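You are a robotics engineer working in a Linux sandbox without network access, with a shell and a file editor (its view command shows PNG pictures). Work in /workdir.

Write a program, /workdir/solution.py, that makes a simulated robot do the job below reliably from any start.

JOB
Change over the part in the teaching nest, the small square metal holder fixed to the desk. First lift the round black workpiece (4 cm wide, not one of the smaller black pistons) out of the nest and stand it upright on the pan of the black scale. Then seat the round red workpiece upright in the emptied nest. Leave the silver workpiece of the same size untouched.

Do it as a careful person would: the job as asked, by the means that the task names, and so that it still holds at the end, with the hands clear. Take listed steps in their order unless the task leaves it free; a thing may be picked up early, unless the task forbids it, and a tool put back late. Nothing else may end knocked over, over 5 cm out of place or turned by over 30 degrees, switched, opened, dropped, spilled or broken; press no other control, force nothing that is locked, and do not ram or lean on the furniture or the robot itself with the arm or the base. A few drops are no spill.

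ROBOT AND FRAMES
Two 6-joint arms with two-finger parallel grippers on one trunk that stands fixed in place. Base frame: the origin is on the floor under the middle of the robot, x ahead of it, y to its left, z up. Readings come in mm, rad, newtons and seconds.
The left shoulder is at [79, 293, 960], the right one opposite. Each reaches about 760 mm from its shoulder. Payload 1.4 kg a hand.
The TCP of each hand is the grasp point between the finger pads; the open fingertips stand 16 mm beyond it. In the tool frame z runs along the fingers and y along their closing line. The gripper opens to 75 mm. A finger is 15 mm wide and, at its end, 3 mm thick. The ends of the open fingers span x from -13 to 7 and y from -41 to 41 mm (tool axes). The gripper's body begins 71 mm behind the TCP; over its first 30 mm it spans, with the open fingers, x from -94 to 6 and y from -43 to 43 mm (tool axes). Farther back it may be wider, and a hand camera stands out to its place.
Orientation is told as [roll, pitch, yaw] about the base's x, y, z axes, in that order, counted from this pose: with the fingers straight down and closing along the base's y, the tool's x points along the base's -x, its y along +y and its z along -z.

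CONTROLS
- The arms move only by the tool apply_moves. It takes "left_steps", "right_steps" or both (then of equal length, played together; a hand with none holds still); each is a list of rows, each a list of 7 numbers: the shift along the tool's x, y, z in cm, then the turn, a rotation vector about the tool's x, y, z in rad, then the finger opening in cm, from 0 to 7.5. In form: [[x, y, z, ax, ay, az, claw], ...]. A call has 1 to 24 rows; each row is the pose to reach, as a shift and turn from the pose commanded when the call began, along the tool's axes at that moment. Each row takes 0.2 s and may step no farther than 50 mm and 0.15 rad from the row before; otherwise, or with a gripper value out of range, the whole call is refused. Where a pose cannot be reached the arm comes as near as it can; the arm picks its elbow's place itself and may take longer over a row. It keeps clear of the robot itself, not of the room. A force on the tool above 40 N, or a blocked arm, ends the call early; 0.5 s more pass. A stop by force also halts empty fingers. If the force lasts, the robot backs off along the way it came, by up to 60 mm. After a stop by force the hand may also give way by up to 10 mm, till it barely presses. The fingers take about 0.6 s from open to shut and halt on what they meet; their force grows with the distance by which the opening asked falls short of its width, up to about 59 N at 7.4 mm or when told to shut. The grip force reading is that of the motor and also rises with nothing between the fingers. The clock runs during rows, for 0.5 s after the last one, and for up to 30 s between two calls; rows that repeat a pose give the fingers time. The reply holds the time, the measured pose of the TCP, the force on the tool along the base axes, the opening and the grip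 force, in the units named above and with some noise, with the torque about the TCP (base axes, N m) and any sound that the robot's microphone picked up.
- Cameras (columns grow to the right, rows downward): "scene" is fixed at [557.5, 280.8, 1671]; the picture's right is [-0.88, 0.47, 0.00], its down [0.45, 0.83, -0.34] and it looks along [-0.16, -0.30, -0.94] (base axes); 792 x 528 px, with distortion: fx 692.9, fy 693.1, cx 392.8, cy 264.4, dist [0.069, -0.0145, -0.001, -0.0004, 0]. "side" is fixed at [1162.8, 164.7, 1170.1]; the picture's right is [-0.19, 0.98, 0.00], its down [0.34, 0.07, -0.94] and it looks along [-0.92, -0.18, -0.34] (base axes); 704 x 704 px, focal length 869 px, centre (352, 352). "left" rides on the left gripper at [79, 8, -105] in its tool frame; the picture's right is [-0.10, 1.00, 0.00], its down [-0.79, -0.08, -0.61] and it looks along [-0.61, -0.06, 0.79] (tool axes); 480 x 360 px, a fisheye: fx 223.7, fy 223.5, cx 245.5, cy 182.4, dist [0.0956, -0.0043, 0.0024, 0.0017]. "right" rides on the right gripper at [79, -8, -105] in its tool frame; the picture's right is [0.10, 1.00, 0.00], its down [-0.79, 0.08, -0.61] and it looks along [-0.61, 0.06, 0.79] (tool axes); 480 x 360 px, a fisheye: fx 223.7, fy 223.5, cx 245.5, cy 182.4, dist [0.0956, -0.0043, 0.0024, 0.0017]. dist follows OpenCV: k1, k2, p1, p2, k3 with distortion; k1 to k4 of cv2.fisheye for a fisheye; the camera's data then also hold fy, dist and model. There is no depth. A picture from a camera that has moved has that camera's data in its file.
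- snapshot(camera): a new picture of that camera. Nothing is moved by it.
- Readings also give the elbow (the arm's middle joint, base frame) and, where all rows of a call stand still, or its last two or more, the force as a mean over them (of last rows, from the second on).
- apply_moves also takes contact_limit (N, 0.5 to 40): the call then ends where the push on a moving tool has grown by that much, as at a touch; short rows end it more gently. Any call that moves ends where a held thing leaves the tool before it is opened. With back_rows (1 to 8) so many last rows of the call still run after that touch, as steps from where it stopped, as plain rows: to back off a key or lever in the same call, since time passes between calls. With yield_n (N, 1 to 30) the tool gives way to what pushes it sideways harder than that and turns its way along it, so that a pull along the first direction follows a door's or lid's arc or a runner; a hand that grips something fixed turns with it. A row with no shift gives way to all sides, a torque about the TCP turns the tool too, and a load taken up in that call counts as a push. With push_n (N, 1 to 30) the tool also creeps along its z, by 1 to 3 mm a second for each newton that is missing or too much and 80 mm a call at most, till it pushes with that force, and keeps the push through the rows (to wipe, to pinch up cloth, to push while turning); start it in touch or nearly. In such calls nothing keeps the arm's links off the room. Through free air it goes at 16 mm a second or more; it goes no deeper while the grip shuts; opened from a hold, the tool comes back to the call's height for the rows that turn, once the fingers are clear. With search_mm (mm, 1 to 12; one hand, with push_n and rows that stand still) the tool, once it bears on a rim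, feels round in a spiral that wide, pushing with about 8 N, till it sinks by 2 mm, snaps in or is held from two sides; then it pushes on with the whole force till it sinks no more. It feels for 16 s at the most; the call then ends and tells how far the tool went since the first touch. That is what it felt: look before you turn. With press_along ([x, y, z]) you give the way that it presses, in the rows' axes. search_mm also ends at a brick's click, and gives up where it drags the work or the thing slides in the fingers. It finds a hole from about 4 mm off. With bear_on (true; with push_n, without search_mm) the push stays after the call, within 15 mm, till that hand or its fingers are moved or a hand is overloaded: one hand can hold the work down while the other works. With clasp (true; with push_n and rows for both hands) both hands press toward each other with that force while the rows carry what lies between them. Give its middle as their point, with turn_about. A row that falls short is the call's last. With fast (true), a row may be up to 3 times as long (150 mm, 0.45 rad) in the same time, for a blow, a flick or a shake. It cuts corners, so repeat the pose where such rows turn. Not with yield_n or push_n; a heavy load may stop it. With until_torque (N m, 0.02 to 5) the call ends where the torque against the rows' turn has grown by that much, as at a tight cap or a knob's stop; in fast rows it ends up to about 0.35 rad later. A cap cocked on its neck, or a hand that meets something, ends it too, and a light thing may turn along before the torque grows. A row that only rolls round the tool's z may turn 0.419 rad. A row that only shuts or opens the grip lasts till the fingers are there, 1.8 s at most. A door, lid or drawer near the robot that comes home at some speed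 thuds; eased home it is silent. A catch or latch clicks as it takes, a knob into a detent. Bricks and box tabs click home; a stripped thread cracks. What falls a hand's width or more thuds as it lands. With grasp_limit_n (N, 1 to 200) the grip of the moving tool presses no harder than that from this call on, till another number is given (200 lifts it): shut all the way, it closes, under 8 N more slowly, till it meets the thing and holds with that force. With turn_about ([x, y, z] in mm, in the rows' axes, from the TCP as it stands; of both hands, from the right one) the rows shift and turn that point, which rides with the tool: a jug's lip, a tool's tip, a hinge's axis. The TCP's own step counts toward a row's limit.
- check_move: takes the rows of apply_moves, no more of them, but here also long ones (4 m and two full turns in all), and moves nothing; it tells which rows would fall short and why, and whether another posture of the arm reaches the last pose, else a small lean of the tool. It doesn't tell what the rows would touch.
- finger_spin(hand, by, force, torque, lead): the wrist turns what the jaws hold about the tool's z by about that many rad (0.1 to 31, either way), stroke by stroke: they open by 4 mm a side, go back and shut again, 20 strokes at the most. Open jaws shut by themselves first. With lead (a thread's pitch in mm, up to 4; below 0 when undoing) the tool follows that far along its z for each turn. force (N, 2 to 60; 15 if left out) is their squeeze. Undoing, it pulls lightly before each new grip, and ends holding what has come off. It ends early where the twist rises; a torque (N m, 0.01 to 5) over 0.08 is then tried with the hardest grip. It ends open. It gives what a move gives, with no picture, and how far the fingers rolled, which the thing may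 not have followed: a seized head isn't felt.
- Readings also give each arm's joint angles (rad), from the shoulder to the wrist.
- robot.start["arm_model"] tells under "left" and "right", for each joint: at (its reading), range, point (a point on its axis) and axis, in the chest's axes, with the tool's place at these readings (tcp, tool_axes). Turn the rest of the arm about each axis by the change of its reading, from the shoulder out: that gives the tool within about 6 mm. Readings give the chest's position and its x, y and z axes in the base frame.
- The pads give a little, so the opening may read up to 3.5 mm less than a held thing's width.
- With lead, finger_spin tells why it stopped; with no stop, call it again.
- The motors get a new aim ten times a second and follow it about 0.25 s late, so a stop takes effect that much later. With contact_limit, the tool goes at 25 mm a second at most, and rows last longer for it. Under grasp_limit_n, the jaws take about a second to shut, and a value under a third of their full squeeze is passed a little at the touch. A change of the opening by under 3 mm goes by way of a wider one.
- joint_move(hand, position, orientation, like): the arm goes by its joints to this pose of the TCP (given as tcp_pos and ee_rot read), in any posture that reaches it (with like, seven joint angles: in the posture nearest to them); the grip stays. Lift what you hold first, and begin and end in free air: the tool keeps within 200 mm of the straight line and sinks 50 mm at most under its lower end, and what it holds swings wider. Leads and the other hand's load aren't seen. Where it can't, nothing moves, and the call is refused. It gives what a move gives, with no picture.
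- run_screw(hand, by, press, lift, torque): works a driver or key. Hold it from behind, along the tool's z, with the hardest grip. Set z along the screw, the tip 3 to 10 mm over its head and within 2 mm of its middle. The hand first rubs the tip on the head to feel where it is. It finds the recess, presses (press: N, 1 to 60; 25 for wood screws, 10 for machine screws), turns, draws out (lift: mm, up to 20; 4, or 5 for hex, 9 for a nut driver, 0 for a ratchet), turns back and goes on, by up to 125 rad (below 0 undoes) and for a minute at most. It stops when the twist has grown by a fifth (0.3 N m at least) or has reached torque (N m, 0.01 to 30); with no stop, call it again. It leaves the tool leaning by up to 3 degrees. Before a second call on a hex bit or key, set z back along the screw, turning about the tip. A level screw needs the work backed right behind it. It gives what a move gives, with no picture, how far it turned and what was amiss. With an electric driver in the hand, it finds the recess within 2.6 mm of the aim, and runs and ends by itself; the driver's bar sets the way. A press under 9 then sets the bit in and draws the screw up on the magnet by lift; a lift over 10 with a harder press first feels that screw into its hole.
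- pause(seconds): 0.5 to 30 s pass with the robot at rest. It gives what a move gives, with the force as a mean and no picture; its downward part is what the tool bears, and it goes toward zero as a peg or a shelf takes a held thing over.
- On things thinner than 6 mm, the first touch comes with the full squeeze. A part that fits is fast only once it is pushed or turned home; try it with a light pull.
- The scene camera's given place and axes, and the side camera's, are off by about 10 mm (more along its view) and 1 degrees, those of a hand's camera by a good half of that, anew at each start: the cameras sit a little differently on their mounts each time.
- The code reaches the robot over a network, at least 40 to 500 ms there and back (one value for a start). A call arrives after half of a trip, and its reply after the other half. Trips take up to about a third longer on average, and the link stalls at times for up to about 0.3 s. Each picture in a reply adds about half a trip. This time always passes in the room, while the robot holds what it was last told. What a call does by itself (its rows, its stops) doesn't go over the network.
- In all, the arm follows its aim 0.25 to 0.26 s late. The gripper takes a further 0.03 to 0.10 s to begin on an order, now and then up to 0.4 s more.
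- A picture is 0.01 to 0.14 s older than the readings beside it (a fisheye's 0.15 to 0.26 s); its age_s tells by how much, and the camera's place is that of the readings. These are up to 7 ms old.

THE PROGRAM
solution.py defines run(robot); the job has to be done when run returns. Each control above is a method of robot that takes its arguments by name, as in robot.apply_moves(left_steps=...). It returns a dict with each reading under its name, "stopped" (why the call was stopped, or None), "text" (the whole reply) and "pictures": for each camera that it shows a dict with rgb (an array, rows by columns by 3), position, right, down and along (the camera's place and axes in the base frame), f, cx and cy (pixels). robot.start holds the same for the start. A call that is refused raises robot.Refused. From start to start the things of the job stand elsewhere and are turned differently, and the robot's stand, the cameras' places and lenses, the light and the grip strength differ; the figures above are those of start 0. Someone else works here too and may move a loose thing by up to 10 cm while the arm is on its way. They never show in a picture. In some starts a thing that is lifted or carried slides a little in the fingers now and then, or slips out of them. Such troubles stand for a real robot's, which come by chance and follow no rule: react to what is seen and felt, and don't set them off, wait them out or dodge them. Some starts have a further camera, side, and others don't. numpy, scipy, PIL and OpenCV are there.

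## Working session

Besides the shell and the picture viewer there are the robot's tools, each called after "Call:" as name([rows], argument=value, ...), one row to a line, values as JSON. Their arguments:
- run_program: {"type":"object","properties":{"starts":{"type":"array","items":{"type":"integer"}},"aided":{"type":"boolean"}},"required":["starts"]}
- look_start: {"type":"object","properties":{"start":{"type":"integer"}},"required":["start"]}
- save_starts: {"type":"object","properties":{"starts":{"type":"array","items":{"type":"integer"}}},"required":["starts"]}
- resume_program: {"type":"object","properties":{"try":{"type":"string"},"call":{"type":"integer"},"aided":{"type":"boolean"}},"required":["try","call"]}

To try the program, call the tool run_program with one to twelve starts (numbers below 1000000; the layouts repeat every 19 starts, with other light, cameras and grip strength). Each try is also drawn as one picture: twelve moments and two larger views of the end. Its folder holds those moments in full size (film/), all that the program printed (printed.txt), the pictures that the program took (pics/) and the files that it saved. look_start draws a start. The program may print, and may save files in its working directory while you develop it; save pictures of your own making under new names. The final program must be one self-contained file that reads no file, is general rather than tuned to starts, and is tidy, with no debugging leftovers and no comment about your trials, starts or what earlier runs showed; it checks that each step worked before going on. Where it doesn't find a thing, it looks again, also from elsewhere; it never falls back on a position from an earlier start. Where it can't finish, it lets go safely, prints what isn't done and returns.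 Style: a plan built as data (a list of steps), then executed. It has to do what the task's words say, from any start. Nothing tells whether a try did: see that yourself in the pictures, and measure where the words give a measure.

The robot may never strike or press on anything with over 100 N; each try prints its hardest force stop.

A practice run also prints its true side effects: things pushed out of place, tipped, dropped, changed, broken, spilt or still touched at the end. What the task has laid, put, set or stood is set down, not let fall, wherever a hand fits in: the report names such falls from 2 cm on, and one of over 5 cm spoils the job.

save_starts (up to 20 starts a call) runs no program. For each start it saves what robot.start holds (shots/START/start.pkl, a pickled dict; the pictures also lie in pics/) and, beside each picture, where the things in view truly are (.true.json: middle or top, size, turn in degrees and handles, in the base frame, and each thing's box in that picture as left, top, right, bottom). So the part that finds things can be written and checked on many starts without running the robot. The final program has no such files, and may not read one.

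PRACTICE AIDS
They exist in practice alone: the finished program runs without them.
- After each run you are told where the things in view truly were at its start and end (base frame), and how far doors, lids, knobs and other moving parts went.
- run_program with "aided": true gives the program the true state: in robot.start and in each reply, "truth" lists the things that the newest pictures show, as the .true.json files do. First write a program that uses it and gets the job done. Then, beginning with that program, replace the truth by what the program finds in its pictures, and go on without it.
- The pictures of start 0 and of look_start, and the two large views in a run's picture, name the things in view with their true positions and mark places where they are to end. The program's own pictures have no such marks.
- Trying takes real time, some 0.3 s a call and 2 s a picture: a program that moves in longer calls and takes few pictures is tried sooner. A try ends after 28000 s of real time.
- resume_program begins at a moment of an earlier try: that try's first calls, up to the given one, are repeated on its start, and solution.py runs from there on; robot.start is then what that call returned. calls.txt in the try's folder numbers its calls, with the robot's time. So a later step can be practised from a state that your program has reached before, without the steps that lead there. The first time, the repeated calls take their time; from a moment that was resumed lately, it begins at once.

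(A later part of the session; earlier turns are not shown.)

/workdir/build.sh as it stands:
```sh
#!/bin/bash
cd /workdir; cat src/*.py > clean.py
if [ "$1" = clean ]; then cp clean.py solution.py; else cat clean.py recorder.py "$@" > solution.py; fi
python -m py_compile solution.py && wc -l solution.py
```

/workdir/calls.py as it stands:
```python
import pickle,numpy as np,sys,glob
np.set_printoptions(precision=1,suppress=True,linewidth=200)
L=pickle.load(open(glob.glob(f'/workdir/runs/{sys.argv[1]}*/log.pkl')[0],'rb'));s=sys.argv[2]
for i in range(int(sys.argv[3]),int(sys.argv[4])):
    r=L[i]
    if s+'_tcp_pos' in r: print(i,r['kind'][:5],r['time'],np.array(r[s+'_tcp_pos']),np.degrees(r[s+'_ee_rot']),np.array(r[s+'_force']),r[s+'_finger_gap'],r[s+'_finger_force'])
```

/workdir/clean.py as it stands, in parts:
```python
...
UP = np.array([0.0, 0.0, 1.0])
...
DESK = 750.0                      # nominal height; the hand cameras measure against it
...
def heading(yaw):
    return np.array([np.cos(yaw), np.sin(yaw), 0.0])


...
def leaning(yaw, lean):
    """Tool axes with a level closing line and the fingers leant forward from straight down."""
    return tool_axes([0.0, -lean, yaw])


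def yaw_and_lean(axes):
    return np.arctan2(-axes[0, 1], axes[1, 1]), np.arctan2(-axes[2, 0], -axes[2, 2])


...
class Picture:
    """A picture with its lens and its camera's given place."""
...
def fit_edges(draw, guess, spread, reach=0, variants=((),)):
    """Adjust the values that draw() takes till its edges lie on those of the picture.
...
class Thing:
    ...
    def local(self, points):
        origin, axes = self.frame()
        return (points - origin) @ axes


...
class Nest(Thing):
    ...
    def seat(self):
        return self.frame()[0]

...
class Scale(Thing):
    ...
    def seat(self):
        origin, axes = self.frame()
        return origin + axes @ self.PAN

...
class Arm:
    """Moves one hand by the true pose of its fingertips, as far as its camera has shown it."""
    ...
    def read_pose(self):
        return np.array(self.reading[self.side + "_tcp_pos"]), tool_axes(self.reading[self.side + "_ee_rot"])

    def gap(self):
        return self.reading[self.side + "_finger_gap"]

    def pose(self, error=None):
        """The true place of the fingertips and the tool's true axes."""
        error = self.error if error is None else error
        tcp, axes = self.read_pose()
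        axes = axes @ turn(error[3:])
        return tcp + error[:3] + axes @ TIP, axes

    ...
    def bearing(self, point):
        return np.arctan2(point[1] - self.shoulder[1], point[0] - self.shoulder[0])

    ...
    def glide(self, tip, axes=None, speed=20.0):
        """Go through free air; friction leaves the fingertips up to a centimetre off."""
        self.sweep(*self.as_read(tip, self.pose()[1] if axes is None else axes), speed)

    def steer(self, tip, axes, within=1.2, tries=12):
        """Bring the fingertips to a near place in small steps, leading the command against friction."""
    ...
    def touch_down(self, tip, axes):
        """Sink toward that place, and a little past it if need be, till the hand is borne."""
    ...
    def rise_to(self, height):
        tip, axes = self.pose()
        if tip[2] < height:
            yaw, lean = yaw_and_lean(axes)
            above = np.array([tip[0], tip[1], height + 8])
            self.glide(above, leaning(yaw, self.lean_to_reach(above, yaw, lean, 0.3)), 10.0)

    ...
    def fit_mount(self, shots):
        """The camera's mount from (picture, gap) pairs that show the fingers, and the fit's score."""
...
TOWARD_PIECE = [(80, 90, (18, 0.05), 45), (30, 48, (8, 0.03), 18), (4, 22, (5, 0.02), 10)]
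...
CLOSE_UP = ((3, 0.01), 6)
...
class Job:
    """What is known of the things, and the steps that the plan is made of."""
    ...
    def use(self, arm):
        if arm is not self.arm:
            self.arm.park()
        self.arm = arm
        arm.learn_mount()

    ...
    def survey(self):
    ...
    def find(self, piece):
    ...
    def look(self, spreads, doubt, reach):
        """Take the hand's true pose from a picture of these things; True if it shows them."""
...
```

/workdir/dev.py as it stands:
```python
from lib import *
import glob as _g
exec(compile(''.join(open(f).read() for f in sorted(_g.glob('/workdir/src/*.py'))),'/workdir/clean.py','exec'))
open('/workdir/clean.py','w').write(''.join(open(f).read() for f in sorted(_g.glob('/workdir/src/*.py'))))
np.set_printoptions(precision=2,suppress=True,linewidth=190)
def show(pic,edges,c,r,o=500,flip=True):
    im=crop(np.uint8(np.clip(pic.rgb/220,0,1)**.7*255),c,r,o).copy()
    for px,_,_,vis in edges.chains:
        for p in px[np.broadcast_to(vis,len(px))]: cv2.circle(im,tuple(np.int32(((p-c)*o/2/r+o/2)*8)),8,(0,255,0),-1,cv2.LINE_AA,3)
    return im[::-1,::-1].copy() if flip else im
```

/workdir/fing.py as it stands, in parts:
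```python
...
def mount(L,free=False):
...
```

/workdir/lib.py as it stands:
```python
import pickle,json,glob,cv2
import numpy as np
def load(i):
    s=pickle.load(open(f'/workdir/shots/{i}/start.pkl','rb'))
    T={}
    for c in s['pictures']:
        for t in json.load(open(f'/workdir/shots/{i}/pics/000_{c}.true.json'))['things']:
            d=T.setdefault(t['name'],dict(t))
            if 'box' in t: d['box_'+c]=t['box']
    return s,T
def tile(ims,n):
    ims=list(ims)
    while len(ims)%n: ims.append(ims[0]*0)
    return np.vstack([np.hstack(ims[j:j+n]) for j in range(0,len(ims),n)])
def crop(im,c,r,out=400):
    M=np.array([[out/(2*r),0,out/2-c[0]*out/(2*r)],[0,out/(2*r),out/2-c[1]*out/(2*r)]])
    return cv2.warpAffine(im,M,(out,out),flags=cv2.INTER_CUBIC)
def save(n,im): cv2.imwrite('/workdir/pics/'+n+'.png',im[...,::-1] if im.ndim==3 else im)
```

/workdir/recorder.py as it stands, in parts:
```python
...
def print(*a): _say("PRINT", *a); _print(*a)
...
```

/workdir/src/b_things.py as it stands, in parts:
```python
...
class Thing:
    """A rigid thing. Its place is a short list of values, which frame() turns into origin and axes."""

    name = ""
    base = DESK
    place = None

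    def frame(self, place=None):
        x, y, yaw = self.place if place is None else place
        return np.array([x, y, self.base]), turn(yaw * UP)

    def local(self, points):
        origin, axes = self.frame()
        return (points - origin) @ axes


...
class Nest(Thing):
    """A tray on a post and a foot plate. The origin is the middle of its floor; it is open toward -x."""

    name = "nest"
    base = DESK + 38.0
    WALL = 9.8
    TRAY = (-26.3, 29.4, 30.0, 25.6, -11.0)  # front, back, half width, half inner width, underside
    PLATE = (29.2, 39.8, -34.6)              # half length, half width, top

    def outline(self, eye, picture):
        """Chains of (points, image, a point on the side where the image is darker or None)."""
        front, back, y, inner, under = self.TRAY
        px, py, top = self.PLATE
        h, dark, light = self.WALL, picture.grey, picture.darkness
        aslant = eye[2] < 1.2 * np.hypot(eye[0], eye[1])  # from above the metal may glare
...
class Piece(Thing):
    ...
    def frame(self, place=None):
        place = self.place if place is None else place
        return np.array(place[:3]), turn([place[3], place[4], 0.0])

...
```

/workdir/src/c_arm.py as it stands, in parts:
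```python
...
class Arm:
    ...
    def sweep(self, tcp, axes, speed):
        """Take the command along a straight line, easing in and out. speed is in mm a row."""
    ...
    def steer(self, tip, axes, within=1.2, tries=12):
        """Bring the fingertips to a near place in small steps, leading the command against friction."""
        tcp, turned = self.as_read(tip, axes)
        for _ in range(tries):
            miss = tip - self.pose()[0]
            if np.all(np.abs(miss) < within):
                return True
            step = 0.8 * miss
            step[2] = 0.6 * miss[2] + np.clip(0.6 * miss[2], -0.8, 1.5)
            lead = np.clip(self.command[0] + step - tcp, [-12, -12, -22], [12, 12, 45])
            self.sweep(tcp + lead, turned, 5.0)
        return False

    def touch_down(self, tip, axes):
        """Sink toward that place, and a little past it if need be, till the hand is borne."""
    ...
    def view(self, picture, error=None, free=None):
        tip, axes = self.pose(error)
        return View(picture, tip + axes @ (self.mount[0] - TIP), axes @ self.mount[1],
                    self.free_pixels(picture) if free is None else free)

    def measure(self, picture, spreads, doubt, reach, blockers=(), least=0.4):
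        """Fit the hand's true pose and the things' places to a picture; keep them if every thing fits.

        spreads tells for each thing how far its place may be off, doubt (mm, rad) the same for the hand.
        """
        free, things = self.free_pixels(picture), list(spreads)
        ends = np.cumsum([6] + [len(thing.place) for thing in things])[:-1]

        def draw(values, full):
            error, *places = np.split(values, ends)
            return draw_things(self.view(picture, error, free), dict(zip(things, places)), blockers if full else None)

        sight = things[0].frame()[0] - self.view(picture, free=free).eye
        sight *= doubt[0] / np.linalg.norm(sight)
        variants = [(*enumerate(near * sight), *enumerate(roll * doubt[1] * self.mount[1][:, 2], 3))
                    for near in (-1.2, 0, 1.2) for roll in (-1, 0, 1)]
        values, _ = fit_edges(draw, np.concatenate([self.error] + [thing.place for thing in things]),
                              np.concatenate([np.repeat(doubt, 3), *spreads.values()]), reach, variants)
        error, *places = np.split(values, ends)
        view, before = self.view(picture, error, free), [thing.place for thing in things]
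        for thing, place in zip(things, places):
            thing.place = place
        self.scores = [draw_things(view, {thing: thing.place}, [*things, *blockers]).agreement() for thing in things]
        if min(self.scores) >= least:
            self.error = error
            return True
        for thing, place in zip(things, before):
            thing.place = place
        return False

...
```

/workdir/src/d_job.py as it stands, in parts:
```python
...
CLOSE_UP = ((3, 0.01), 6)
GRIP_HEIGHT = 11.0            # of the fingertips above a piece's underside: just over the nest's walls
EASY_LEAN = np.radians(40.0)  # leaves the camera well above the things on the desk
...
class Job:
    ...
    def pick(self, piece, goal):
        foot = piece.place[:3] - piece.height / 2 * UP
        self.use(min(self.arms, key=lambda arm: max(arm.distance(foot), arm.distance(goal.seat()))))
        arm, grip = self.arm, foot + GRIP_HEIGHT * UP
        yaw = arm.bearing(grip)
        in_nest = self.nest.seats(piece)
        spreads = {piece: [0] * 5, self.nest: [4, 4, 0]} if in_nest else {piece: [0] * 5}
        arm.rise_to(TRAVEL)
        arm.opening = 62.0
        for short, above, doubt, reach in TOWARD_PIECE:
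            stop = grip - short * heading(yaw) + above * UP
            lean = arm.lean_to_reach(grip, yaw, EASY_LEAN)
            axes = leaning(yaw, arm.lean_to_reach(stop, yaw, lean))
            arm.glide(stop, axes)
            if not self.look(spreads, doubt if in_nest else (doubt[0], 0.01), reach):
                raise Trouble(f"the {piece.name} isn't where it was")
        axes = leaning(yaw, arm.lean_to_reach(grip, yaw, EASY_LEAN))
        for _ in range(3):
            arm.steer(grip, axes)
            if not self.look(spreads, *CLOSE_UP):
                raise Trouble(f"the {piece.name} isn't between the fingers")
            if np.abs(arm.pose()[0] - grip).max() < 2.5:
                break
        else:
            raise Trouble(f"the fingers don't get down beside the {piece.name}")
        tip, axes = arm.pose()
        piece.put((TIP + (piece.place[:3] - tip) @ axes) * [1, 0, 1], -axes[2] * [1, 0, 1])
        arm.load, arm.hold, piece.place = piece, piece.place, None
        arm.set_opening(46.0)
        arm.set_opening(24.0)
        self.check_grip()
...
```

View /workdir/pics/a.png

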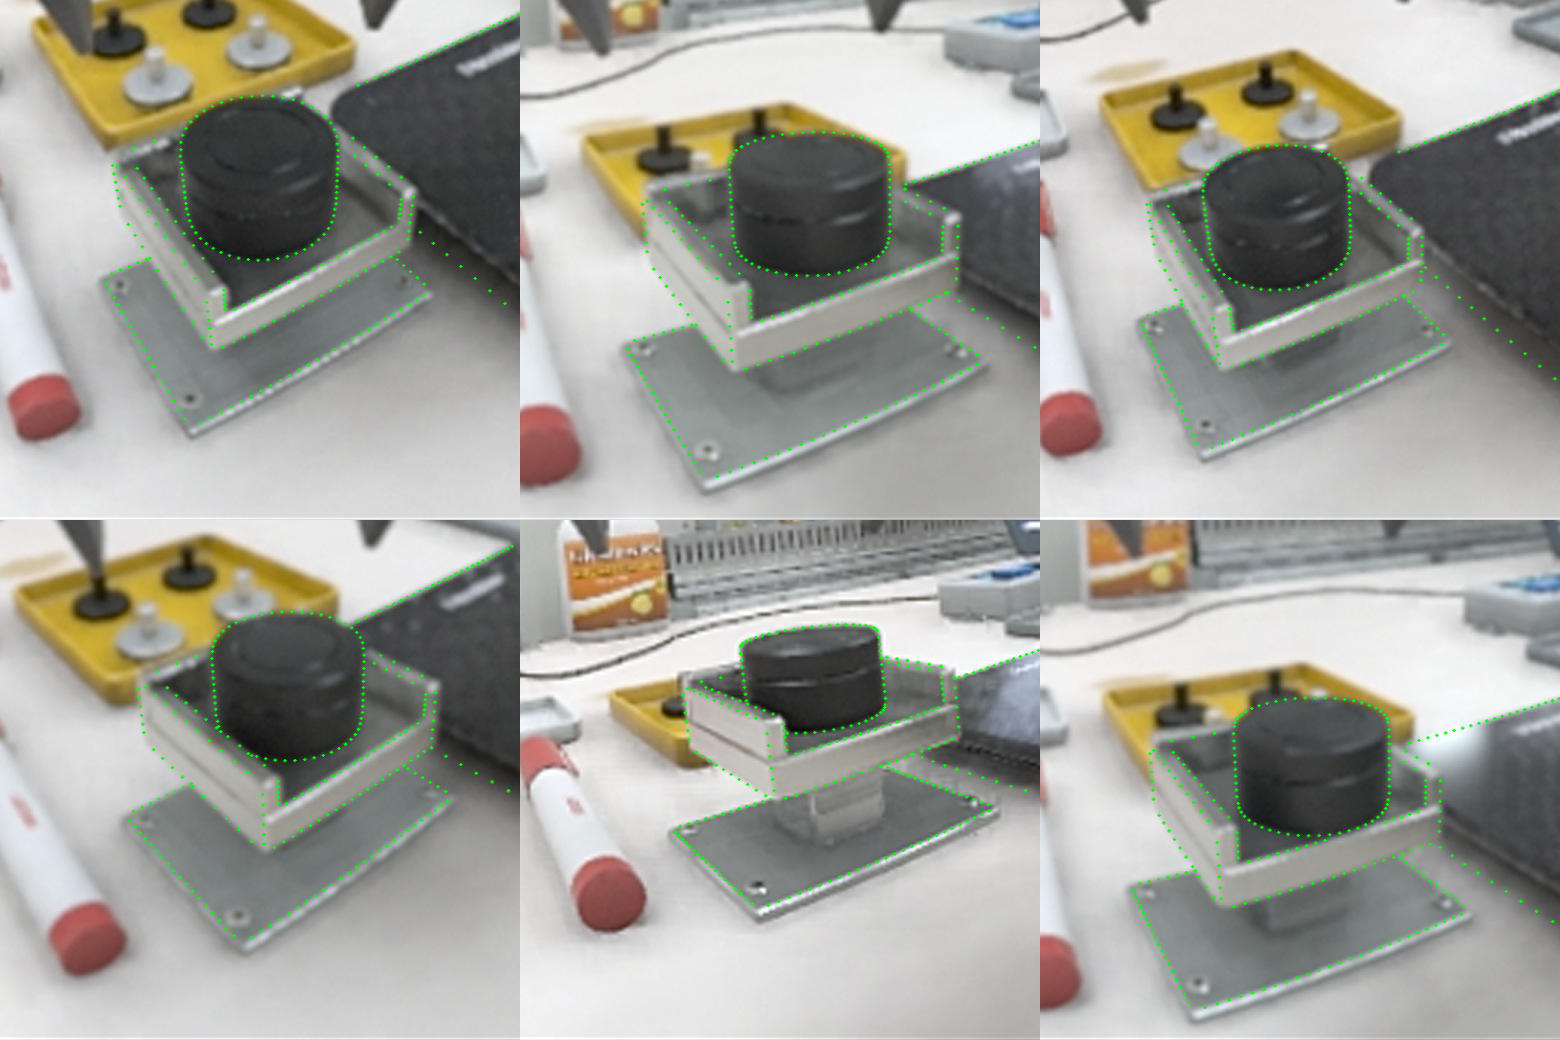

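```bash
cd /workdir && R=85 python v.py 006 26 40 96
```

```text
(no output)
```

View /workdir/pics/a.png

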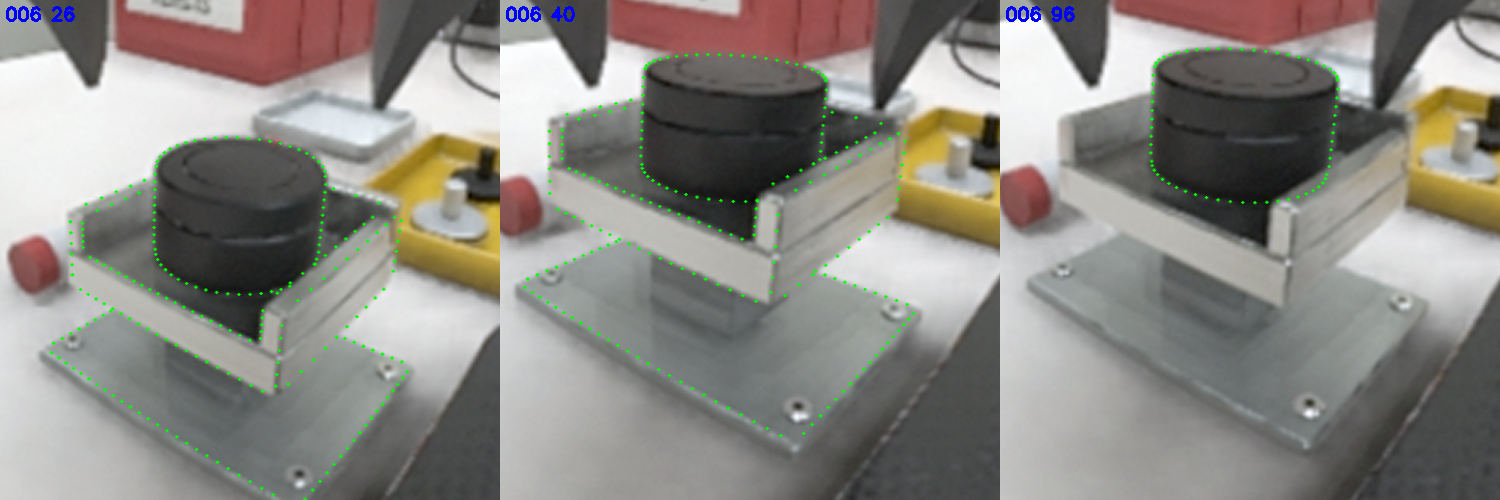

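```bash
cd /workdir && cat > exp1.py <<'E'

def _run(robot):
    job = Job(robot); job.survey(); job.find(job.red); job.use(job.arms[0]); arm = job.arm; piece = job.red
    foot = piece.place[:3] - piece.height / 2 * UP; yaw = arm.bearing(foot); arm.opening = 62.
    grip = job.black.place[:3]; y2 = arm.bearing(grip); sp = {job.black: [0] * 5, job.nest: [4, 4, 0]}
    for short, above, doubt, reach in TOWARD_PIECE:
        arm.glide(grip - short * heading(y2) + above * UP, leaning(y2, .7)); job.look(sp, doubt, reach)
    for op, yy in ((62., y2), (75., 0.), (58., y2-.3)):
        arm.opening = op
        arm.steer(grip + 12 * UP, leaning(yy, .7)); job.look(sp, (5, .02), 10)
        arm.steer(grip + 12 * UP, leaning(yy, .7))
        arm.touch_down(grip + 4 * UP, leaning(yy, .7)); job.look(sp, *CLOSE_UP)
        arm.rise_to(825)
    arm.rise_to(860); arm.opening = 62.
    for short, above, doubt, reach in TOWARD_PIECE[:2]:
        arm.glide(foot - short * heading(yaw) + (above + 11) * UP, leaning(yaw, .7)); job.look({piece: [0] * 5}, (doubt[0], .01), reach)
    for lean in (.8, .5, .25, 0.):
        axes = leaning(yaw, lean)
        arm.glide(foot + 45 * UP, axes); job.look({piece: [0] * 5}, (8, .01), 18)
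        arm.steer(foot + 14 * UP, axes); job.look({piece: [0] * 5}, (5, .01), 10)
        arm.touch_down(foot + 4 * UP, axes); job.look({piece: [0] * 5}, *CLOSE_UP)
        arm.rise_to(790)
E
./build.sh exp1.py; python - <<'E'
from dev import *
class R: pass
D=[]
for i in range(20):
    s,T=load(i);R.start=s
    for side in('left','right'):
        a=Arm(R,side);pic=Picture(s['pictures'][side]);(p,l),sc=a.fit_mount([(pic,a.gap())])
        tcp,ax=a.read_pose();g=(pic.position-tcp)@ax
        if sc>.8: D.append(p-g)
print(len(D),g,np.mean(D,0),np.std(D,0))
E
```

```text
1010 solution.py
37 [  79.2    -7.66 -103.79] [ 1.6  -0.07  1.18] [4.85 2.79 5.33]
```

Call:
run_program(starts=[0], aided=true)

```text
start 0: the program ran to its end; ended at 210 s after 210 calls; force stops 0; side effects: red1 was dragged, not carried; picture: runs/007_start0/film.png
truly, at the start (base frame, mm): black workpiece middle [585.0, 35.0, 799.0], turned -90.0 degrees; parts scale pan top [548.0, -105.0, 768.0], turned -90.0 degrees; red workpiece middle [483.0, 130.0, 762.0], turned -30.0 degrees; teaching nest on the desk top [585.0, 35.0, 788.0], turned -90.0 degrees; silver workpiece middle [411.0, 271.0, 762.0], turned 92.0 degrees; parts scale tare button middle [444.0, -160.0, 769.0], slid to -0.0 (shut 0.0, open 2.0); parts scale middle [530.0, -105.0, 759.0], turned -90.0 degrees; marker pen middle [640.0, 100.0, 759.0], turned -2.0 degrees; silver piston middle [697.0, 15.0, 764.0], turned -90.0 degrees
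truly, at the end (base frame, mm): black workpiece middle [585.0, 35.0, 799.0], turned -90.0 degrees; parts scale pan top [548.0, -105.0, 768.0], turned -90.0 degrees; red workpiece middle [558.0, 169.0, 762.0], turned -28.0 degrees; teaching nest on the desk top [585.0, 35.0, 788.0], turned -90.0 degrees; silver workpiece middle [411.0, 271.0, 762.0], turned 92.0 degrees; marker pen middle [640.0, 100.0, 759.0], turned -2.0 degrees; silver piston middle [697.0, 15.0, 764.0], turned -90.0 degrees; parts scale middle [530.0, -105.0, 759.0], turned -90.0 degrees; silver piston middle [697.0, -35.0, 764.0], turned -90.0 degrees; yellow piston tray middle [720.0, -10.0, 758.0], turned -90.0 degrees; black piston middle [743.0, 15.0, 764.0], turned -90.0 degrees; white weighing dish middle [775.0, 105.0, 756.0], turned -90.0 degrees; parts scale tare button middle [444.0, -160.0, 769.0], slid to -0.0 (shut 0.0, open 2.0); black piston middle [743.0, -35.0, 764.0], turned -90.0 degrees
truly, parts that move: parts scale tare button slides from 0 (shut) to 2 (open) mm: -0 at the start, -0 to -0 on the way, -0 at the end; feed key slides from 0 (shut) to 2 (open) mm: -0 at the start, -0 to -0 on the way, -0 at the end
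```

```bash
cd /workdir && cut -c1-170 runs/007_start0/log.txt
```

```text
7 glide [400. 200. 880.] miss [-1.9 -0.1  1.6]
12 mount left [  76.1    6.2 -100.4] 0.96
13 glide [517.1  74.7 889.2] miss [-0.8  1.4 -2.3]
15 measure left ['black', 'nest'] True [76. 76.] err [ 1.6 13.9 -2.5] [ 0.   2.5 -0.6] tip [517.2  90.2 884.3] [-25.3  37. ] [array([588.9,  39.3]), array([588.9,  39.1])
16 glide [562.   52.6 847.2] miss [-1.3  3.3  2.1]
18 measure left ['black', 'nest'] True [72. 76.] err [ 2.9 13.3 -3.3] [-0.3  2.7 -0.5] tip [562.3  55.2 849. ] [-26.   39.9] [array([588.9,  39.3]), array([588.8,  39.5])
19 glide [585.3  41.1 821.2] miss [-0.3  0.9  4.7]
21 measure left ['black', 'nest'] True [65. 74.] err [ 3.5 13.1 -4.3] [-0.4  2.9 -0.4] tip [585.8  42.1 825.1] [-26.   40.1] [array([588.9,  39.3]), array([588.7,  39.6])
22 steer True 3 miss [0.5 0.  0.6] lead [ 0.3 -2.4 -4.7]
26 measure left ['black', 'nest'] True [67. 73.] err [ 4.2 13.6 -4.8] [-0.4  3.  -0.4] tip [590.1  39.7 811.4] [-26.   39.8] [array([588.9,  39.3]), array([588.5,  39.8])
27 steer True 10 miss [ 0.  -0.2  0.2] lead [ 0.4 -1.1  1.8]
37 touch True 11 miss [ 1.2  0.1 -3.1] [ 0.   1.1 -2.1 -2.2 -3.7 -0.5 -1.4 -0.5 -0.6  1.1]
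49 measure left ['black', 'nest'] True [76. 67.] err [ 3.7 12.1 -5. ] [-0.4  3.  -0.4] tip [589.6  37.9 799.8] [-26.1  40.9] [array([588.9,  39.3]), array([588.5,  39.4])
50 glide [589.6  37.9 833. ] miss [-1.6  0.7 -9.7]
51 steer True 4 miss [-0.1 -0.3  0.1] lead [-2.2  1.  -8.6]
56 measure left ['black', 'nest'] True [74. 67.] err [ 4.8 12.7 -4.6] [-1.   2.1 -0.2] tip [590.1  39.8 811.5] [-0.1 41.4] [array([588.9,  39.3]), array([588.9,  39.6])]
57 steer True 0 miss [1.2 0.5 0.3] lead [-2.1  1.  -8.3]
57 touch False 7 miss [ -1.   1. -11.] [-2.7 -2.6 -3.6 -3.9 -4.8  0.3]
65 measure left ['black', 'nest'] True [74. 60.] err [ 4.9 12.  -4.9] [-1.2  2.4 -0.2] tip [587.9  39.7 791.9] [ 0.  40.1] [array([588.9,  39.3]), array([588.8,  39.6])]
66 glide [587.9  39.7 833. ] miss [ -1.8   2.3 -11.8]
67 steer True 4 miss [-0.1  0.1  0.7] lead [-1.2  1.7 -9.5]
72 measure left ['black', 'nest'] True [75. 75.] err [ 2.7 11.7 -4.2] [ 1.   2.6 -0.7] tip [586.1  38.8 812.5] [-44.2  40.5] [array([588.9,  39.3]), array([588.6,  39.4])
73 steer True 4 miss [ 0.4 -0.2  0.9] lead [-0.3 -0.  -3.7]
77 touch True 9 miss [ 1.  -0.8  1. ] [-1.9 -0.1 -4.1 -1.6 -0.1 -0.3 -0.1  0.8]
87 measure left ['black', 'nest'] True [78. 74.] err [ 4.3 13.5 -4.5] [ 0.9  2.4 -0.8] tip [591.6  40.8 803.8] [-43.2  41.3] [array([588.9,  39.3]), array([588.8,  39.2])
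88 glide [591.6  40.8 833. ] miss [ -3.1   2.1 -10.4]
89 glide [588.5  43.  868. ] miss [-1.   0.7 -8.4]
90 glide [409.5 165.4 851. ] miss [ 0.  -1.  -1.1]
92 measure left ['red w'] True [84.] err [-4.9 14.8 -0.4] [ 0.7  2.5 -0.7] tip [400.3 165.8 854.1] [-21.6  39.4] [array([484.1, 136.6])]
93 glide [456.1 147.4 809. ] miss [-1.7 -0.5  0.7]
96 measure left ['red w'] False [11.] err [-4.9 14.8 -0.4] [ 0.7  2.5 -0.7] tip [455.3 146.4 810.4] [-21.1  40. ] [array([484.1, 136.6])]
98 measure left ['red w'] False [12.] err [-4.9 14.8 -0.4] [ 0.7  2.5 -0.7] tip [455.3 146.4 810.4] [-21.1  40. ] [array([484.1, 136.6])]
99 glide [484.1 136.6 795. ] miss [-1.9  0.2  2.5]
101 measure left ['red w'] False [12.] err [-4.9 14.8 -0.4] [ 0.7  2.5 -0.7] tip [482.3 136.9 797.3] [-20.9  45.9] [array([484.1, 136.6])]
103 measure left ['red w'] False [12.] err [-4.9 14.8 -0.4] [ 0.7  2.5 -0.7] tip [482.4 137.  797.4] [-20.9  45.9] [array([484.1, 136.6])]
104 steer True 9 miss [-0.8  0.7 -1. ] lead [ 3.7 -1.   6.4]
114 measure left ['red w'] False [12.] err [-4.9 14.8 -0.4] [ 0.7  2.5 -0.7] tip [483.4 137.3 763. ] [-20.9  45.1] [array([484.1, 136.6])]
116 measure left ['red w'] False [13.] err [-4.9 14.8 -0.4] [ 0.7  2.5 -0.7] tip [483.5 137.3 763.1] [-20.9  45.1] [array([484.1, 136.6])]
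117 touch True 10 miss [ 2.4 -1.9  2.3] [ 0.3 -0.6 -3.1 -1.8 -1.9 -0.3 -0.2 -0.3  0.8]
129 measure left ['red w'] False [12.] err [-4.9 14.8 -0.4] [ 0.7  2.5 -0.7] tip [486.8 135.8 756.3] [-21.   47.3] [array([484.1, 136.6])]
131 measure left ['red w'] False [13.] err [-4.9 14.8 -0.4] [ 0.7  2.5 -0.7] tip [486.7 135.9 756.3] [-21.   47.2] [array([484.1, 136.6])]
132 glide [486.7 135.9 798. ] miss [-3.2  1.2 -7.2]
133 glide [484.1 136.6 795. ] miss [ 0.9 -0.8  4.1]
135 measure left ['red w'] False [0.] err [-4.9 14.8 -0.4] [ 0.7  2.5 -0.7] tip [485.  135.8 799.2] [-21.3  29.2] [array([484.1, 136.6])]
137 measure left ['red w'] False [10.] err [-4.9 14.8 -0.4] [ 0.7  2.5 -0.7] tip [485.1 135.8 799.2] [-21.3  29.2] [array([484.1, 136.6])]
138 steer True 3 miss [-0.7 -0.3  0.8] lead [-1.4  1.5 -6.1]
142 measure left ['red w'] False [0.] err [-4.9 14.8 -0.4] [ 0.7  2.5 -0.7] tip [483.5 136.3 764.8] [-21.2  29.1] [array([484.1, 136.6])]
144 measure left ['red w'] False [11.] err [-4.9 14.8 -0.4] [ 0.7  2.5 -0.7] tip [483.4 136.3 764.7] [-21.2  29.1] [array([484.1, 136.6])]
145 touch True 8 miss [ 0.5 -0.3 -0.6] [-3.7 -2.2 -2.1 -0.3 -0.8 -0.2  0.7]
154 measure left ['red w'] False [0.] err [-4.9 14.8 -0.4] [ 0.7  2.5 -0.7] tip [484.7 136.3 753.3] [-21.2  29.2] [array([484.1, 136.6])]
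156 measure left ['red w'] False [5.] err [-4.9 14.8 -0.4] [ 0.7  2.5 -0.7] tip [484.7 136.3 753.3] [-21.2  29.2] [array([484.1, 136.6])]
157 glide [484.7 136.3 798. ] miss [-4.3  0.7 -8.4]
158 glide [484.1 136.6 795. ] miss [ 0.4 -0.7  3.5]
161 measure left ['red w'] False [0.] err [-4.9 14.8 -0.4] [ 0.7  2.5 -0.7] tip [484.7 136.5 798.5] [-21.2  15.1] [array([484.1, 136.6])]
163 measure left ['red w'] False [6.] err [-4.9 14.8 -0.4] [ 0.7  2.5 -0.7] tip [484.8 136.5 798.5] [-21.2  15.1] [array([484.1, 136.6])]
164 steer True 4 miss [-0.4 -0.1 -0.2] lead [-2.   1.6 -7.9]
169 measure left ['red w'] False [0.] err [-4.9 14.8 -0.4] [ 0.7  2.5 -0.7] tip [483.7 136.5 763.7] [-21.2  15.1] [array([484.1, 136.6])]
171 measure left ['red w'] False [0.] err [-4.9 14.8 -0.4] [ 0.7  2.5 -0.7] tip [483.6 136.5 763.6] [-21.2  15.1] [array([484.1, 136.6])]
172 touch True 7 miss [ 0.8 -0.3 -1.7] [-1.6 -3.7 -1.4 -0.2 -0.3  0.7]
180 measure left ['red w'] False [0.] err [-4.9 14.8 -0.4] [ 0.7  2.5 -0.7] tip [484.9 136.3 752.2] [-21.1  15.1] [array([484.1, 136.6])]
182 measure left ['red w'] False [0.] err [-4.9 14.8 -0.4] [ 0.7  2.5 -0.7] tip [484.9 136.3 752.2] [-21.1  15.1] [array([484.1, 136.6])]
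183 glide [484.9 136.3 798. ] miss [-4.2  1.4 -9.8]
184 glide [484.1 136.6 795. ] miss [ 1.8 -1.   5.2]
186 measure left ['red w'] False [0.] err [-4.9 14.8 -0.4] [ 0.7  2.5 -0.7] tip [486.  135.5 800.2] [-21.3   0.9] [array([484.1, 136.6])]
188 measure left ['red w'] False [0.] err [-4.9 14.8 -0.4] [ 0.7  2.5 -0.7] tip [486.1 135.5 800.1] [-21.3   0.9] [array([484.1, 136.6])]
189 steer True 3 miss [-0.1 -0.1  0.7] lead [-2.1  1.6 -6.5]
193 measure left ['red w'] False [0.] err [-4.9 14.8 -0.4] [ 0.7  2.5 -0.7] tip [484.  136.6 764.7] [-21.3   0.8] [array([484.1, 136.6])]
195 measure left ['red w'] False [0.] err [-4.9 14.8 -0.4] [ 0.7  2.5 -0.7] tip [484.  136.6 764.6] [-21.2   0.8] [array([484.1, 136.6])]
196 touch True 9 miss [-0.7  0.4 -3.5] [-4.6 -2.9 -2.5 -3.  -0.5 -0.2 -0.2  1.1]
207 measure left ['red w'] False [0.] err [-4.9 14.8 -0.4] [ 0.7  2.5 -0.7] tip [484.2 136.8 750.1] [-21.2   0.2] [array([484.1, 136.6])]
209 measure left ['red w'] False [0.] err [-4.9 14.8 -0.4] [ 0.7  2.5 -0.7] tip [484.3 136.8 750.1] [-21.2   0.2] [array([484.1, 136.6])]
210 glide [484.3 136.8 798. ] miss [-4.1  1.7 -8.8]
```

```bash
cd /workdir && RAW=1 R=70 python v.py 007 49 65 87; python - <<'E'
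import pickle,numpy as np
L=pickle.load(open('/workdir/runs/007_start0/log.pkl','rb'))
for i,r in enumerate(L[:100]):
    if r['kind']=='snapshot':
        print(i,[t['centre'] for t in r.get('truth',[]) if t['name'].startswith('red w')],end='; ')
print([t for t in L[0]['truth'] if 'nest' in t['name']])
E
python calls.py 007 left 37 49; python calls.py 007 left 76 87
```

```text
5 [[483.0, 130.0, 762.0]]; 6 [[483.0, 130.0, 762.0]]; 9 [[483.0, 130.0, 762.0]]; 12 [[483.0, 130.0, 762.0]]; 15 [[483.0, 130.0, 762.0]]; 18 [[483.0, 130.0, 762.0]]; 21 [[483.0, 130.0, 762.0]]; 26 [[483.0, 130.0, 762.0]]; 49 [[483.0, 130.0, 762.0]]; 56 [[483.0, 130.0, 762.0]]; 65 [[483.0, 130.0, 762.0]]; 72 [[483.0, 130.0, 762.0]]; 87 [[483.0, 130.0, 762.0]]; 92 [[483.0, 130.0, 762.0]]; 96 [[558.0, 169.0, 762.0]]; 98 [[558.0, 169.0, 762.0]]; [{'name': 'teaching nest on the desk', 'top': [585.0, 35.0, 788.0], 'size': [46.0, 46.0], 'yaw': -90.0}]
37 apply 43.2 [579.6  27.6 830.4] [  0.3 -42.6 -26.9] [ 2.5 -1.5  0.5] 61.7 0.0
38 apply 44.0 [580.2  27.8 830.4] [  0.3 -42.7 -26.9] [-0.8  1.  -0.1] 61.7 0.1
39 apply 44.8 [581.9  26.6 831.5] [  0.3 -43.3 -26.9] [ 0.8 -1.1  1.3] 61.7 0.3
40 apply 45.6 [581.3  26.7 829.4] [  0.3 -43.4 -26.9] [2.3 0.  1.7] 61.7 0.0
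41 apply 46.4 [580.9  27.2 827.2] [  0.3 -43.5 -26.9] [ 1.9 -0.4  1.5] 61.7 0.1
42 apply 47.2 [579.3  28.5 823.5] [  0.3 -43.4 -26.9] [ 2.1 -0.9  1.2] 61.7 0.0
43 apply 48.1 [580.2  27.4 823. ] [  0.3 -43.7 -26.9] [-1.2 -0.4  0.6] 61.7 0.0
44 apply 48.9 [580.8  27.5 821.6] [  0.3 -43.7 -26.9] [-0.3  0.4  2.6] 61.7 0.0
45 apply 49.7 [581.3  28.1 821.1] [  0.3 -43.7 -26.8] [-2.1  1.5  4.1] 61.7 0.0
46 apply 50.5 [581.   27.4 820.5] [  0.4 -43.8 -26.9] [-1.3  0.3  6.4] 61.7 0.0
47 apply 51.4 [581.2  28.  821.6] [  0.4 -43.8 -26.9] [-0.5 -0.2  2.2] 61.7 0.1
48 pause 52.5 [581.2  28.  821.5] [  0.4 -43.8 -26.9] [-1.  -0.4  2.6] 61.7 0.0
76 apply 83.8 [582.9  30.9 833. ] [  1.4 -43.  -44.2] [-5.9  2.5 -0.5] 58.3 0.0
77 apply 84.6 [583.3  30.9 832.5] [  1.4 -43.1 -44.2] [-1.1  0.8  1.2] 58.3 0.2
78 apply 85.4 [583.   31.5 830.6] [  1.3 -42.9 -44.2] [-1.6  1.   1.8] 58.3 0.0
79 apply 86.2 [584.1  30.4 830.5] [  1.4 -43.2 -44.3] [-0.5 -0.1  1.8] 58.3 0.0
80 apply 87.1 [583.2  30.9 826.4] [  1.4 -43.1 -44.2] [ 0.3 -0.3  1.8] 58.3 0.0
81 apply 87.9 [583.7  30.8 824.8] [  1.5 -43.2 -44.3] [-2.1  1.5  3.8] 57.8 0.0
82 apply 88.7 [583.4  30.4 824.7] [  1.5 -43.3 -44.3] [ 3.2 -0.9  4.5] 57.8 0.0
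83 apply 89.5 [583.4  30.3 824.4] [  1.6 -43.5 -44.4] [ 3.7 -2.2  5.9] 57.8 0.1
84 apply 90.5 [583.3  30.4 824.3] [  1.8 -43.7 -44.5] [ 2.7 -0.2  6.2] 58.2 0.1
85 apply 91.3 [583.3  30.4 825.1] [  1.8 -43.8 -44.5] [ 3.3 -0.6  1.4] 58.2 0.1
86 pause 92.5 [583.5  30.9 824.9] [  1.8 -43.7 -44.5] [ 2.  -1.9  2.8] 58.0 0.1
```

View /workdir/pics/a.png

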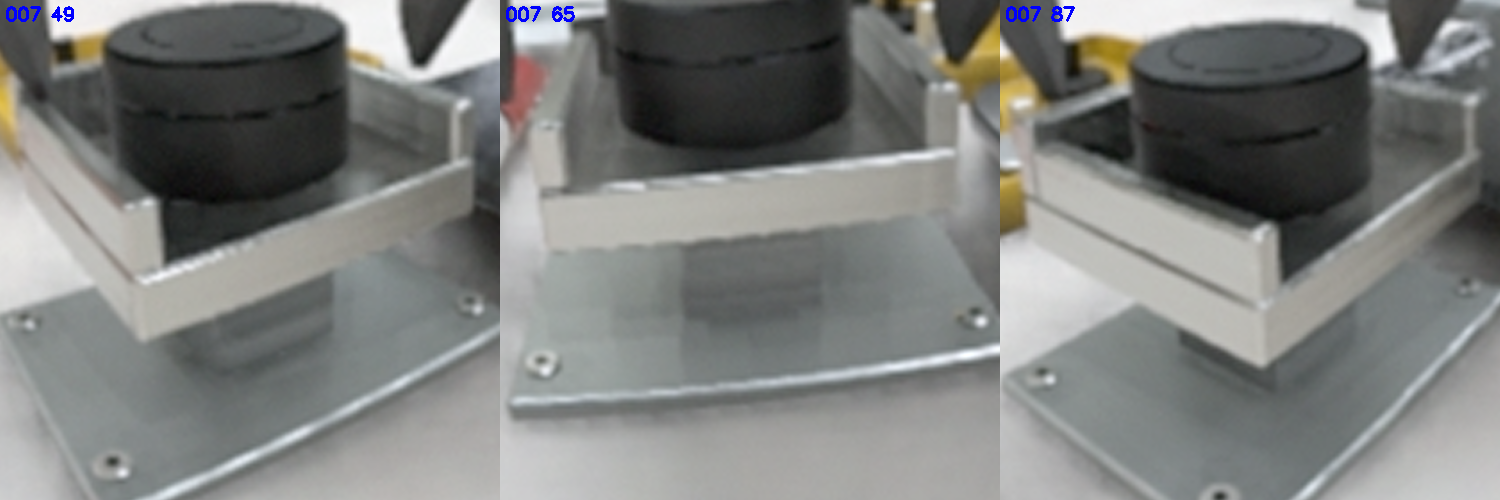

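```bash
cd /workdir && cat > exp1.py <<'E'

def _run(robot):
    job = Job(robot); job.survey(); job.use(job.arms[0]); arm = job.arm; arm.opening = 62.
    grip = job.black.place[:3]; y2 = arm.bearing(grip); sp = {job.black: [0] * 5, job.nest: [4, 4, 0]}
    for short, above, doubt, reach in TOWARD_PIECE:
        arm.glide(grip - short * heading(y2) + above * UP, leaning(y2, .7)); job.look(sp, doubt, reach)
    for op, yy, lean, back, h in ((20., y2, .45, 0, 24), (20., y2, .7, 0, 24), (20., y2, .95, 0, 24), (54., 0., .75, 0, 12), (45., 0., .75, 0, 10), (56., -.35, .75, 0, 12), (56., -.45, .75, 0, 12), (56., -.56, .75, 0, 12), (56., -.56, .75, 5, 12), (62., -.56, .75, 0, 12), (56., -.45, .95, 0, 12)):
        arm.opening = op; axes = leaning(yy, lean); p = job.nest.seat() - back * heading(yy)
        arm.glide(p + 45 * UP, axes); job.look(sp, (5, .02), 10)
        arm.steer(p + 30 * UP, axes, [.8, .8, 2]); job.look(sp, (5, .02), 10)
        arm.steer(p + (h + 6) * UP, axes, [.8, .8, 2])
        b = arm.touch_down(p + h * UP, axes); ok = job.look(sp, *CLOSE_UP)
        print(op, np.degrees(yaw_and_lean(arm.pose()[1])), "roll", round(np.degrees(arm.pose()[1][2, 1]), 1), b, ok, job.nest.local(arm.pose()[0]))
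    arm.rise_to(850)
E
./build.sh exp1.py
```

```text
1002 solution.py
```

Call:
run_program(starts=[17], aided=true)

```text
start 17: the program ran to its end; ended at 271 s after 280 calls; force stops 0; side effects: none; picture: runs/008_start17/film.png
truly, at the start (base frame, mm): black workpiece middle [585.0, 35.0, 799.0], turned -90.0 degrees; parts scale pan top [548.0, -105.0, 768.0], turned -90.0 degrees; red workpiece middle [511.0, 137.0, 762.0], turned -80.0 degrees; teaching nest on the desk top [585.0, 35.0, 788.0], turned -90.0 degrees; silver workpiece middle [342.0, 140.0, 762.0], turned -23.0 degrees; parts scale tare button middle [444.0, -160.0, 769.0], slid to -0.0 (shut 0.0, open 2.0); parts scale middle [530.0, -105.0, 759.0], turned -90.0 degrees; marker pen middle [640.0, 100.0, 759.0], turned -2.0 degrees
truly, at the end (base frame, mm): black workpiece middle [585.0, 35.0, 799.0], turned -91.0 degrees; parts scale pan top [548.0, -105.0, 768.0], turned -90.0 degrees; red workpiece middle [511.0, 137.0, 762.0], turned -80.0 degrees; teaching nest on the desk top [585.0, 35.0, 788.0], turned -90.0 degrees; silver workpiece middle [342.0, 140.0, 762.0], turned -23.0 degrees; marker pen middle [640.0, 100.0, 759.0], turned -2.0 degrees; silver piston middle [697.0, 15.0, 764.0], turned -90.0 degrees; silver piston middle [697.0, -35.0, 764.0], turned -90.0 degrees; parts scale middle [530.0, -105.0, 759.0], turned -90.0 degrees; yellow piston tray middle [720.0, -10.0, 758.0], turned -90.0 degrees; black piston middle [743.0, 15.0, 764.0], turned -90.0 degrees; black piston middle [743.0, -35.0, 764.0], turned -90.0 degrees; white weighing dish middle [775.0, 105.0, 756.0], turned -90.0 degrees; parts scale tare button middle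 [444.0, -160.0, 769.0], slid to -0.0 (shut 0.0, open 2.0); grey workpiece pallet middle [645.0, -300.0, 756.0], turned -90.0 degrees; feed key middle [789.0, -280.0, 784.0], slid to -0.0 (shut 0.0, open 2.0)
truly, parts that move: parts scale tare button slides from 0 (shut) to 2 (open) mm: -0 at the start, -0 to -0 on the way, -0 at the end; feed key slides from 0 (shut) to 2 (open) mm: -0 at the start, -0 to -0 on the way, -0 at the end; swing key slides from 0 (shut) to 2 (open) mm: -0 at the start, -0 to -0 on the way, -0 at the end
20.0 [-27.8  29. ] roll 0.3 True True [ 2.7 -0.3 24.9]
20.0 [-27.8  43.1] roll 0.2 True True [ 3.  -1.9 24.3]
20.0 [-27.7  58.1] roll 0.1 True True [ 2.9 -2.1 23.7]
54.0 [ 0.1 45.4] roll -1.1 True True [ 0.6 -2.8 12. ]
45.0 [ 0.4 45.4] roll -1.1 True True [ 0.4  2.  11.8]
56.0 [-20.   45.8] roll -0.4 True True [ 3.   0.2 11.7]
56.0 [-25.7  45.8] roll -0.0 True True [ 1.8  0.4 11.5]
56.0 [-32.2  45.6] roll 0.0 True True [ 0.9  0.3 11.4]
56.0 [-32.1  45.7] roll 0.1 True True [-2.5  1.7 11.4]
62.0 [-32.2  44.7] roll 0.1 True True [ 1.1 -1.2 14.1]
56.0 [-26.   57.3] roll 0.1 True True [ 1.3 -1.6 10.9]
```

```bash
cd /workdir && python - <<'E'
s=open('src/c_arm.py').read()
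s=s.replace('''            step[2] = 0.6 * miss[2] + np.clip(0.6 * miss[2], -0.8, 1.5)
            lead = np.clip(self.command[0] + step - tcp, [-12, -12, -22], [12, 12, 45])
            self.sweep(tcp + lead, turned, 5.0)
''','''            step[2] = 0.6 * miss[2] + np.clip(0.6 * miss[2], -0.8, 1.5)
            lead = np.clip(self.command[0] + step - tcp, [-12, -12, -99], [12, 12, 45])
            if lead[2] < -20:
                break
            self.sweep(tcp + lead, turned, 5.0)
''')
a=s.index('        sight = things[0]');b=s.index('        error, *places = np.split(values, ends)\n        view, before')
s=s[:a]+'''        spread = np.concatenate([np.repeat(doubt, 3), *spreads.values()])
        sight = things[0].frame()[0] - self.view(picture, free=free).eye
        sight *= doubt[0] / np.linalg.norm(sight)
        moved = (0, 1, 2)
        if all(thing.loose for thing in things):
            spread[:2], spread[6:8], moved, sight = 0, doubt[0], (6, 7, 2), sight * [-1, -1, 1]
        variants = [(*zip(moved, near * sight), *enumerate(roll * doubt[1] * self.mount[1][:, 2], 3))
                    for near in (-1.2, 0, 1.2) for roll in (-1, 0, 1)]
        values, _ = fit_edges(draw, np.concatenate([self.error] + [thing.place for thing in things]),
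                              spread, reach, variants)
'''+s[b:]
open('src/c_arm.py','w').write(s)
s=open('src/b_things.py').read()
s=s.replace('''    base = DESK
    place = None
''','''    base = DESK
    loose = True
    place = None
''').replace('''    base = DESK + 38.0
''','''    base = DESK + 38.0
    loose = False
''')
open('src/b_things.py','w').write(s)
s=open('src/d_job.py').read()
s=s.replace("GRIP_HEIGHT = 11.0 ","GRIP_HEIGHT = 13.0 ")
s=s.replace('''        arm.opening = 62.0
        for short, above, doubt, reach in TOWARD_PIECE:
''','''        if in_nest:
            yaw = np.clip(yaw, self.nest.place[2] - 0.47, self.nest.place[2] + 0.47)
        arm.opening = 54.0
        for short, above, doubt, reach in TOWARD_PIECE:
''')
s=s.replace('''isn't where it was")
        axes = leaning''','''isn't where it was")
            grip[:2] = piece.place[:2]
        axes = leaning''').replace('''between the fingers")
''','''between the fingers")
            grip[:2] = piece.place[:2]
''')
open('src/d_job.py','w').write(s)
E
./build.sh
```

```text
1000 solution.py
```

Call:
run_program(starts=[0], aided=true)

```text
start 0: the program ran to its end; ended at 152 s after 128 calls; force stops 0; side effects: none; picture: runs/009_start0/film.png
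truly, at the start (base frame, mm): black workpiece middle [585.0, 35.0, 799.0], turned -90.0 degrees; parts scale pan top [548.0, -105.0, 768.0], turned -90.0 degrees; red workpiece middle [483.0, 130.0, 762.0], turned -30.0 degrees; teaching nest on the desk top [585.0, 35.0, 788.0], turned -90.0 degrees; silver workpiece middle [411.0, 271.0, 762.0], turned 92.0 degrees; parts scale tare button middle [444.0, -160.0, 769.0], slid to -0.0 (shut 0.0, open 2.0); parts scale middle [530.0, -105.0, 759.0], turned -90.0 degrees; marker pen middle [640.0, 100.0, 759.0], turned -2.0 degrees; silver piston middle [697.0, 15.0, 764.0], turned -90.0 degrees
truly, at the end (base frame, mm): black workpiece middle [555.0, -108.0, 779.0], turned -95.0 degrees; parts scale pan top [548.0, -105.0, 768.0], turned -90.0 degrees; red workpiece middle [568.0, 39.0, 800.0], turned -36.0 degrees; teaching nest on the desk top [585.0, 35.0, 788.0], turned -90.0 degrees; silver workpiece middle [411.0, 271.0, 762.0], turned 92.0 degrees; parts scale tare button middle [444.0, -160.0, 769.0], slid to -0.0 (shut 0.0, open 2.0); parts scale middle [530.0, -105.0, 759.0], turned -90.0 degrees; cross screwdriver middle [585.0, -540.0, 765.0], turned -87.0 degrees
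truly, parts that move: parts scale tare button slides from 0 (shut) to 2 (open) mm: -0 at the start, -0 to -0 on the way, -0 at the end; feed key slides from 0 (shut) to 2 (open) mm: -0 at the start, -0 to -0 on the way, -0 at the end; swing key slides from 0 (shut) to 2 (open) mm: -0 at the start, -0 to -0 on the way, -0 at the end; test key slides from 0 (shut) to 2 (open) mm: -0 at the start, -0 to -0 on the way, -0 at the end
down True [27.  -2.6 28. ] [ 6.3  2.  -1.3]
left [23.9 -2.9 28.8] True
down True [-17.9   5.5  16.6] [-18.    5.3   3.8]
left [-17.6   4.6  12.9] False
Done.
```

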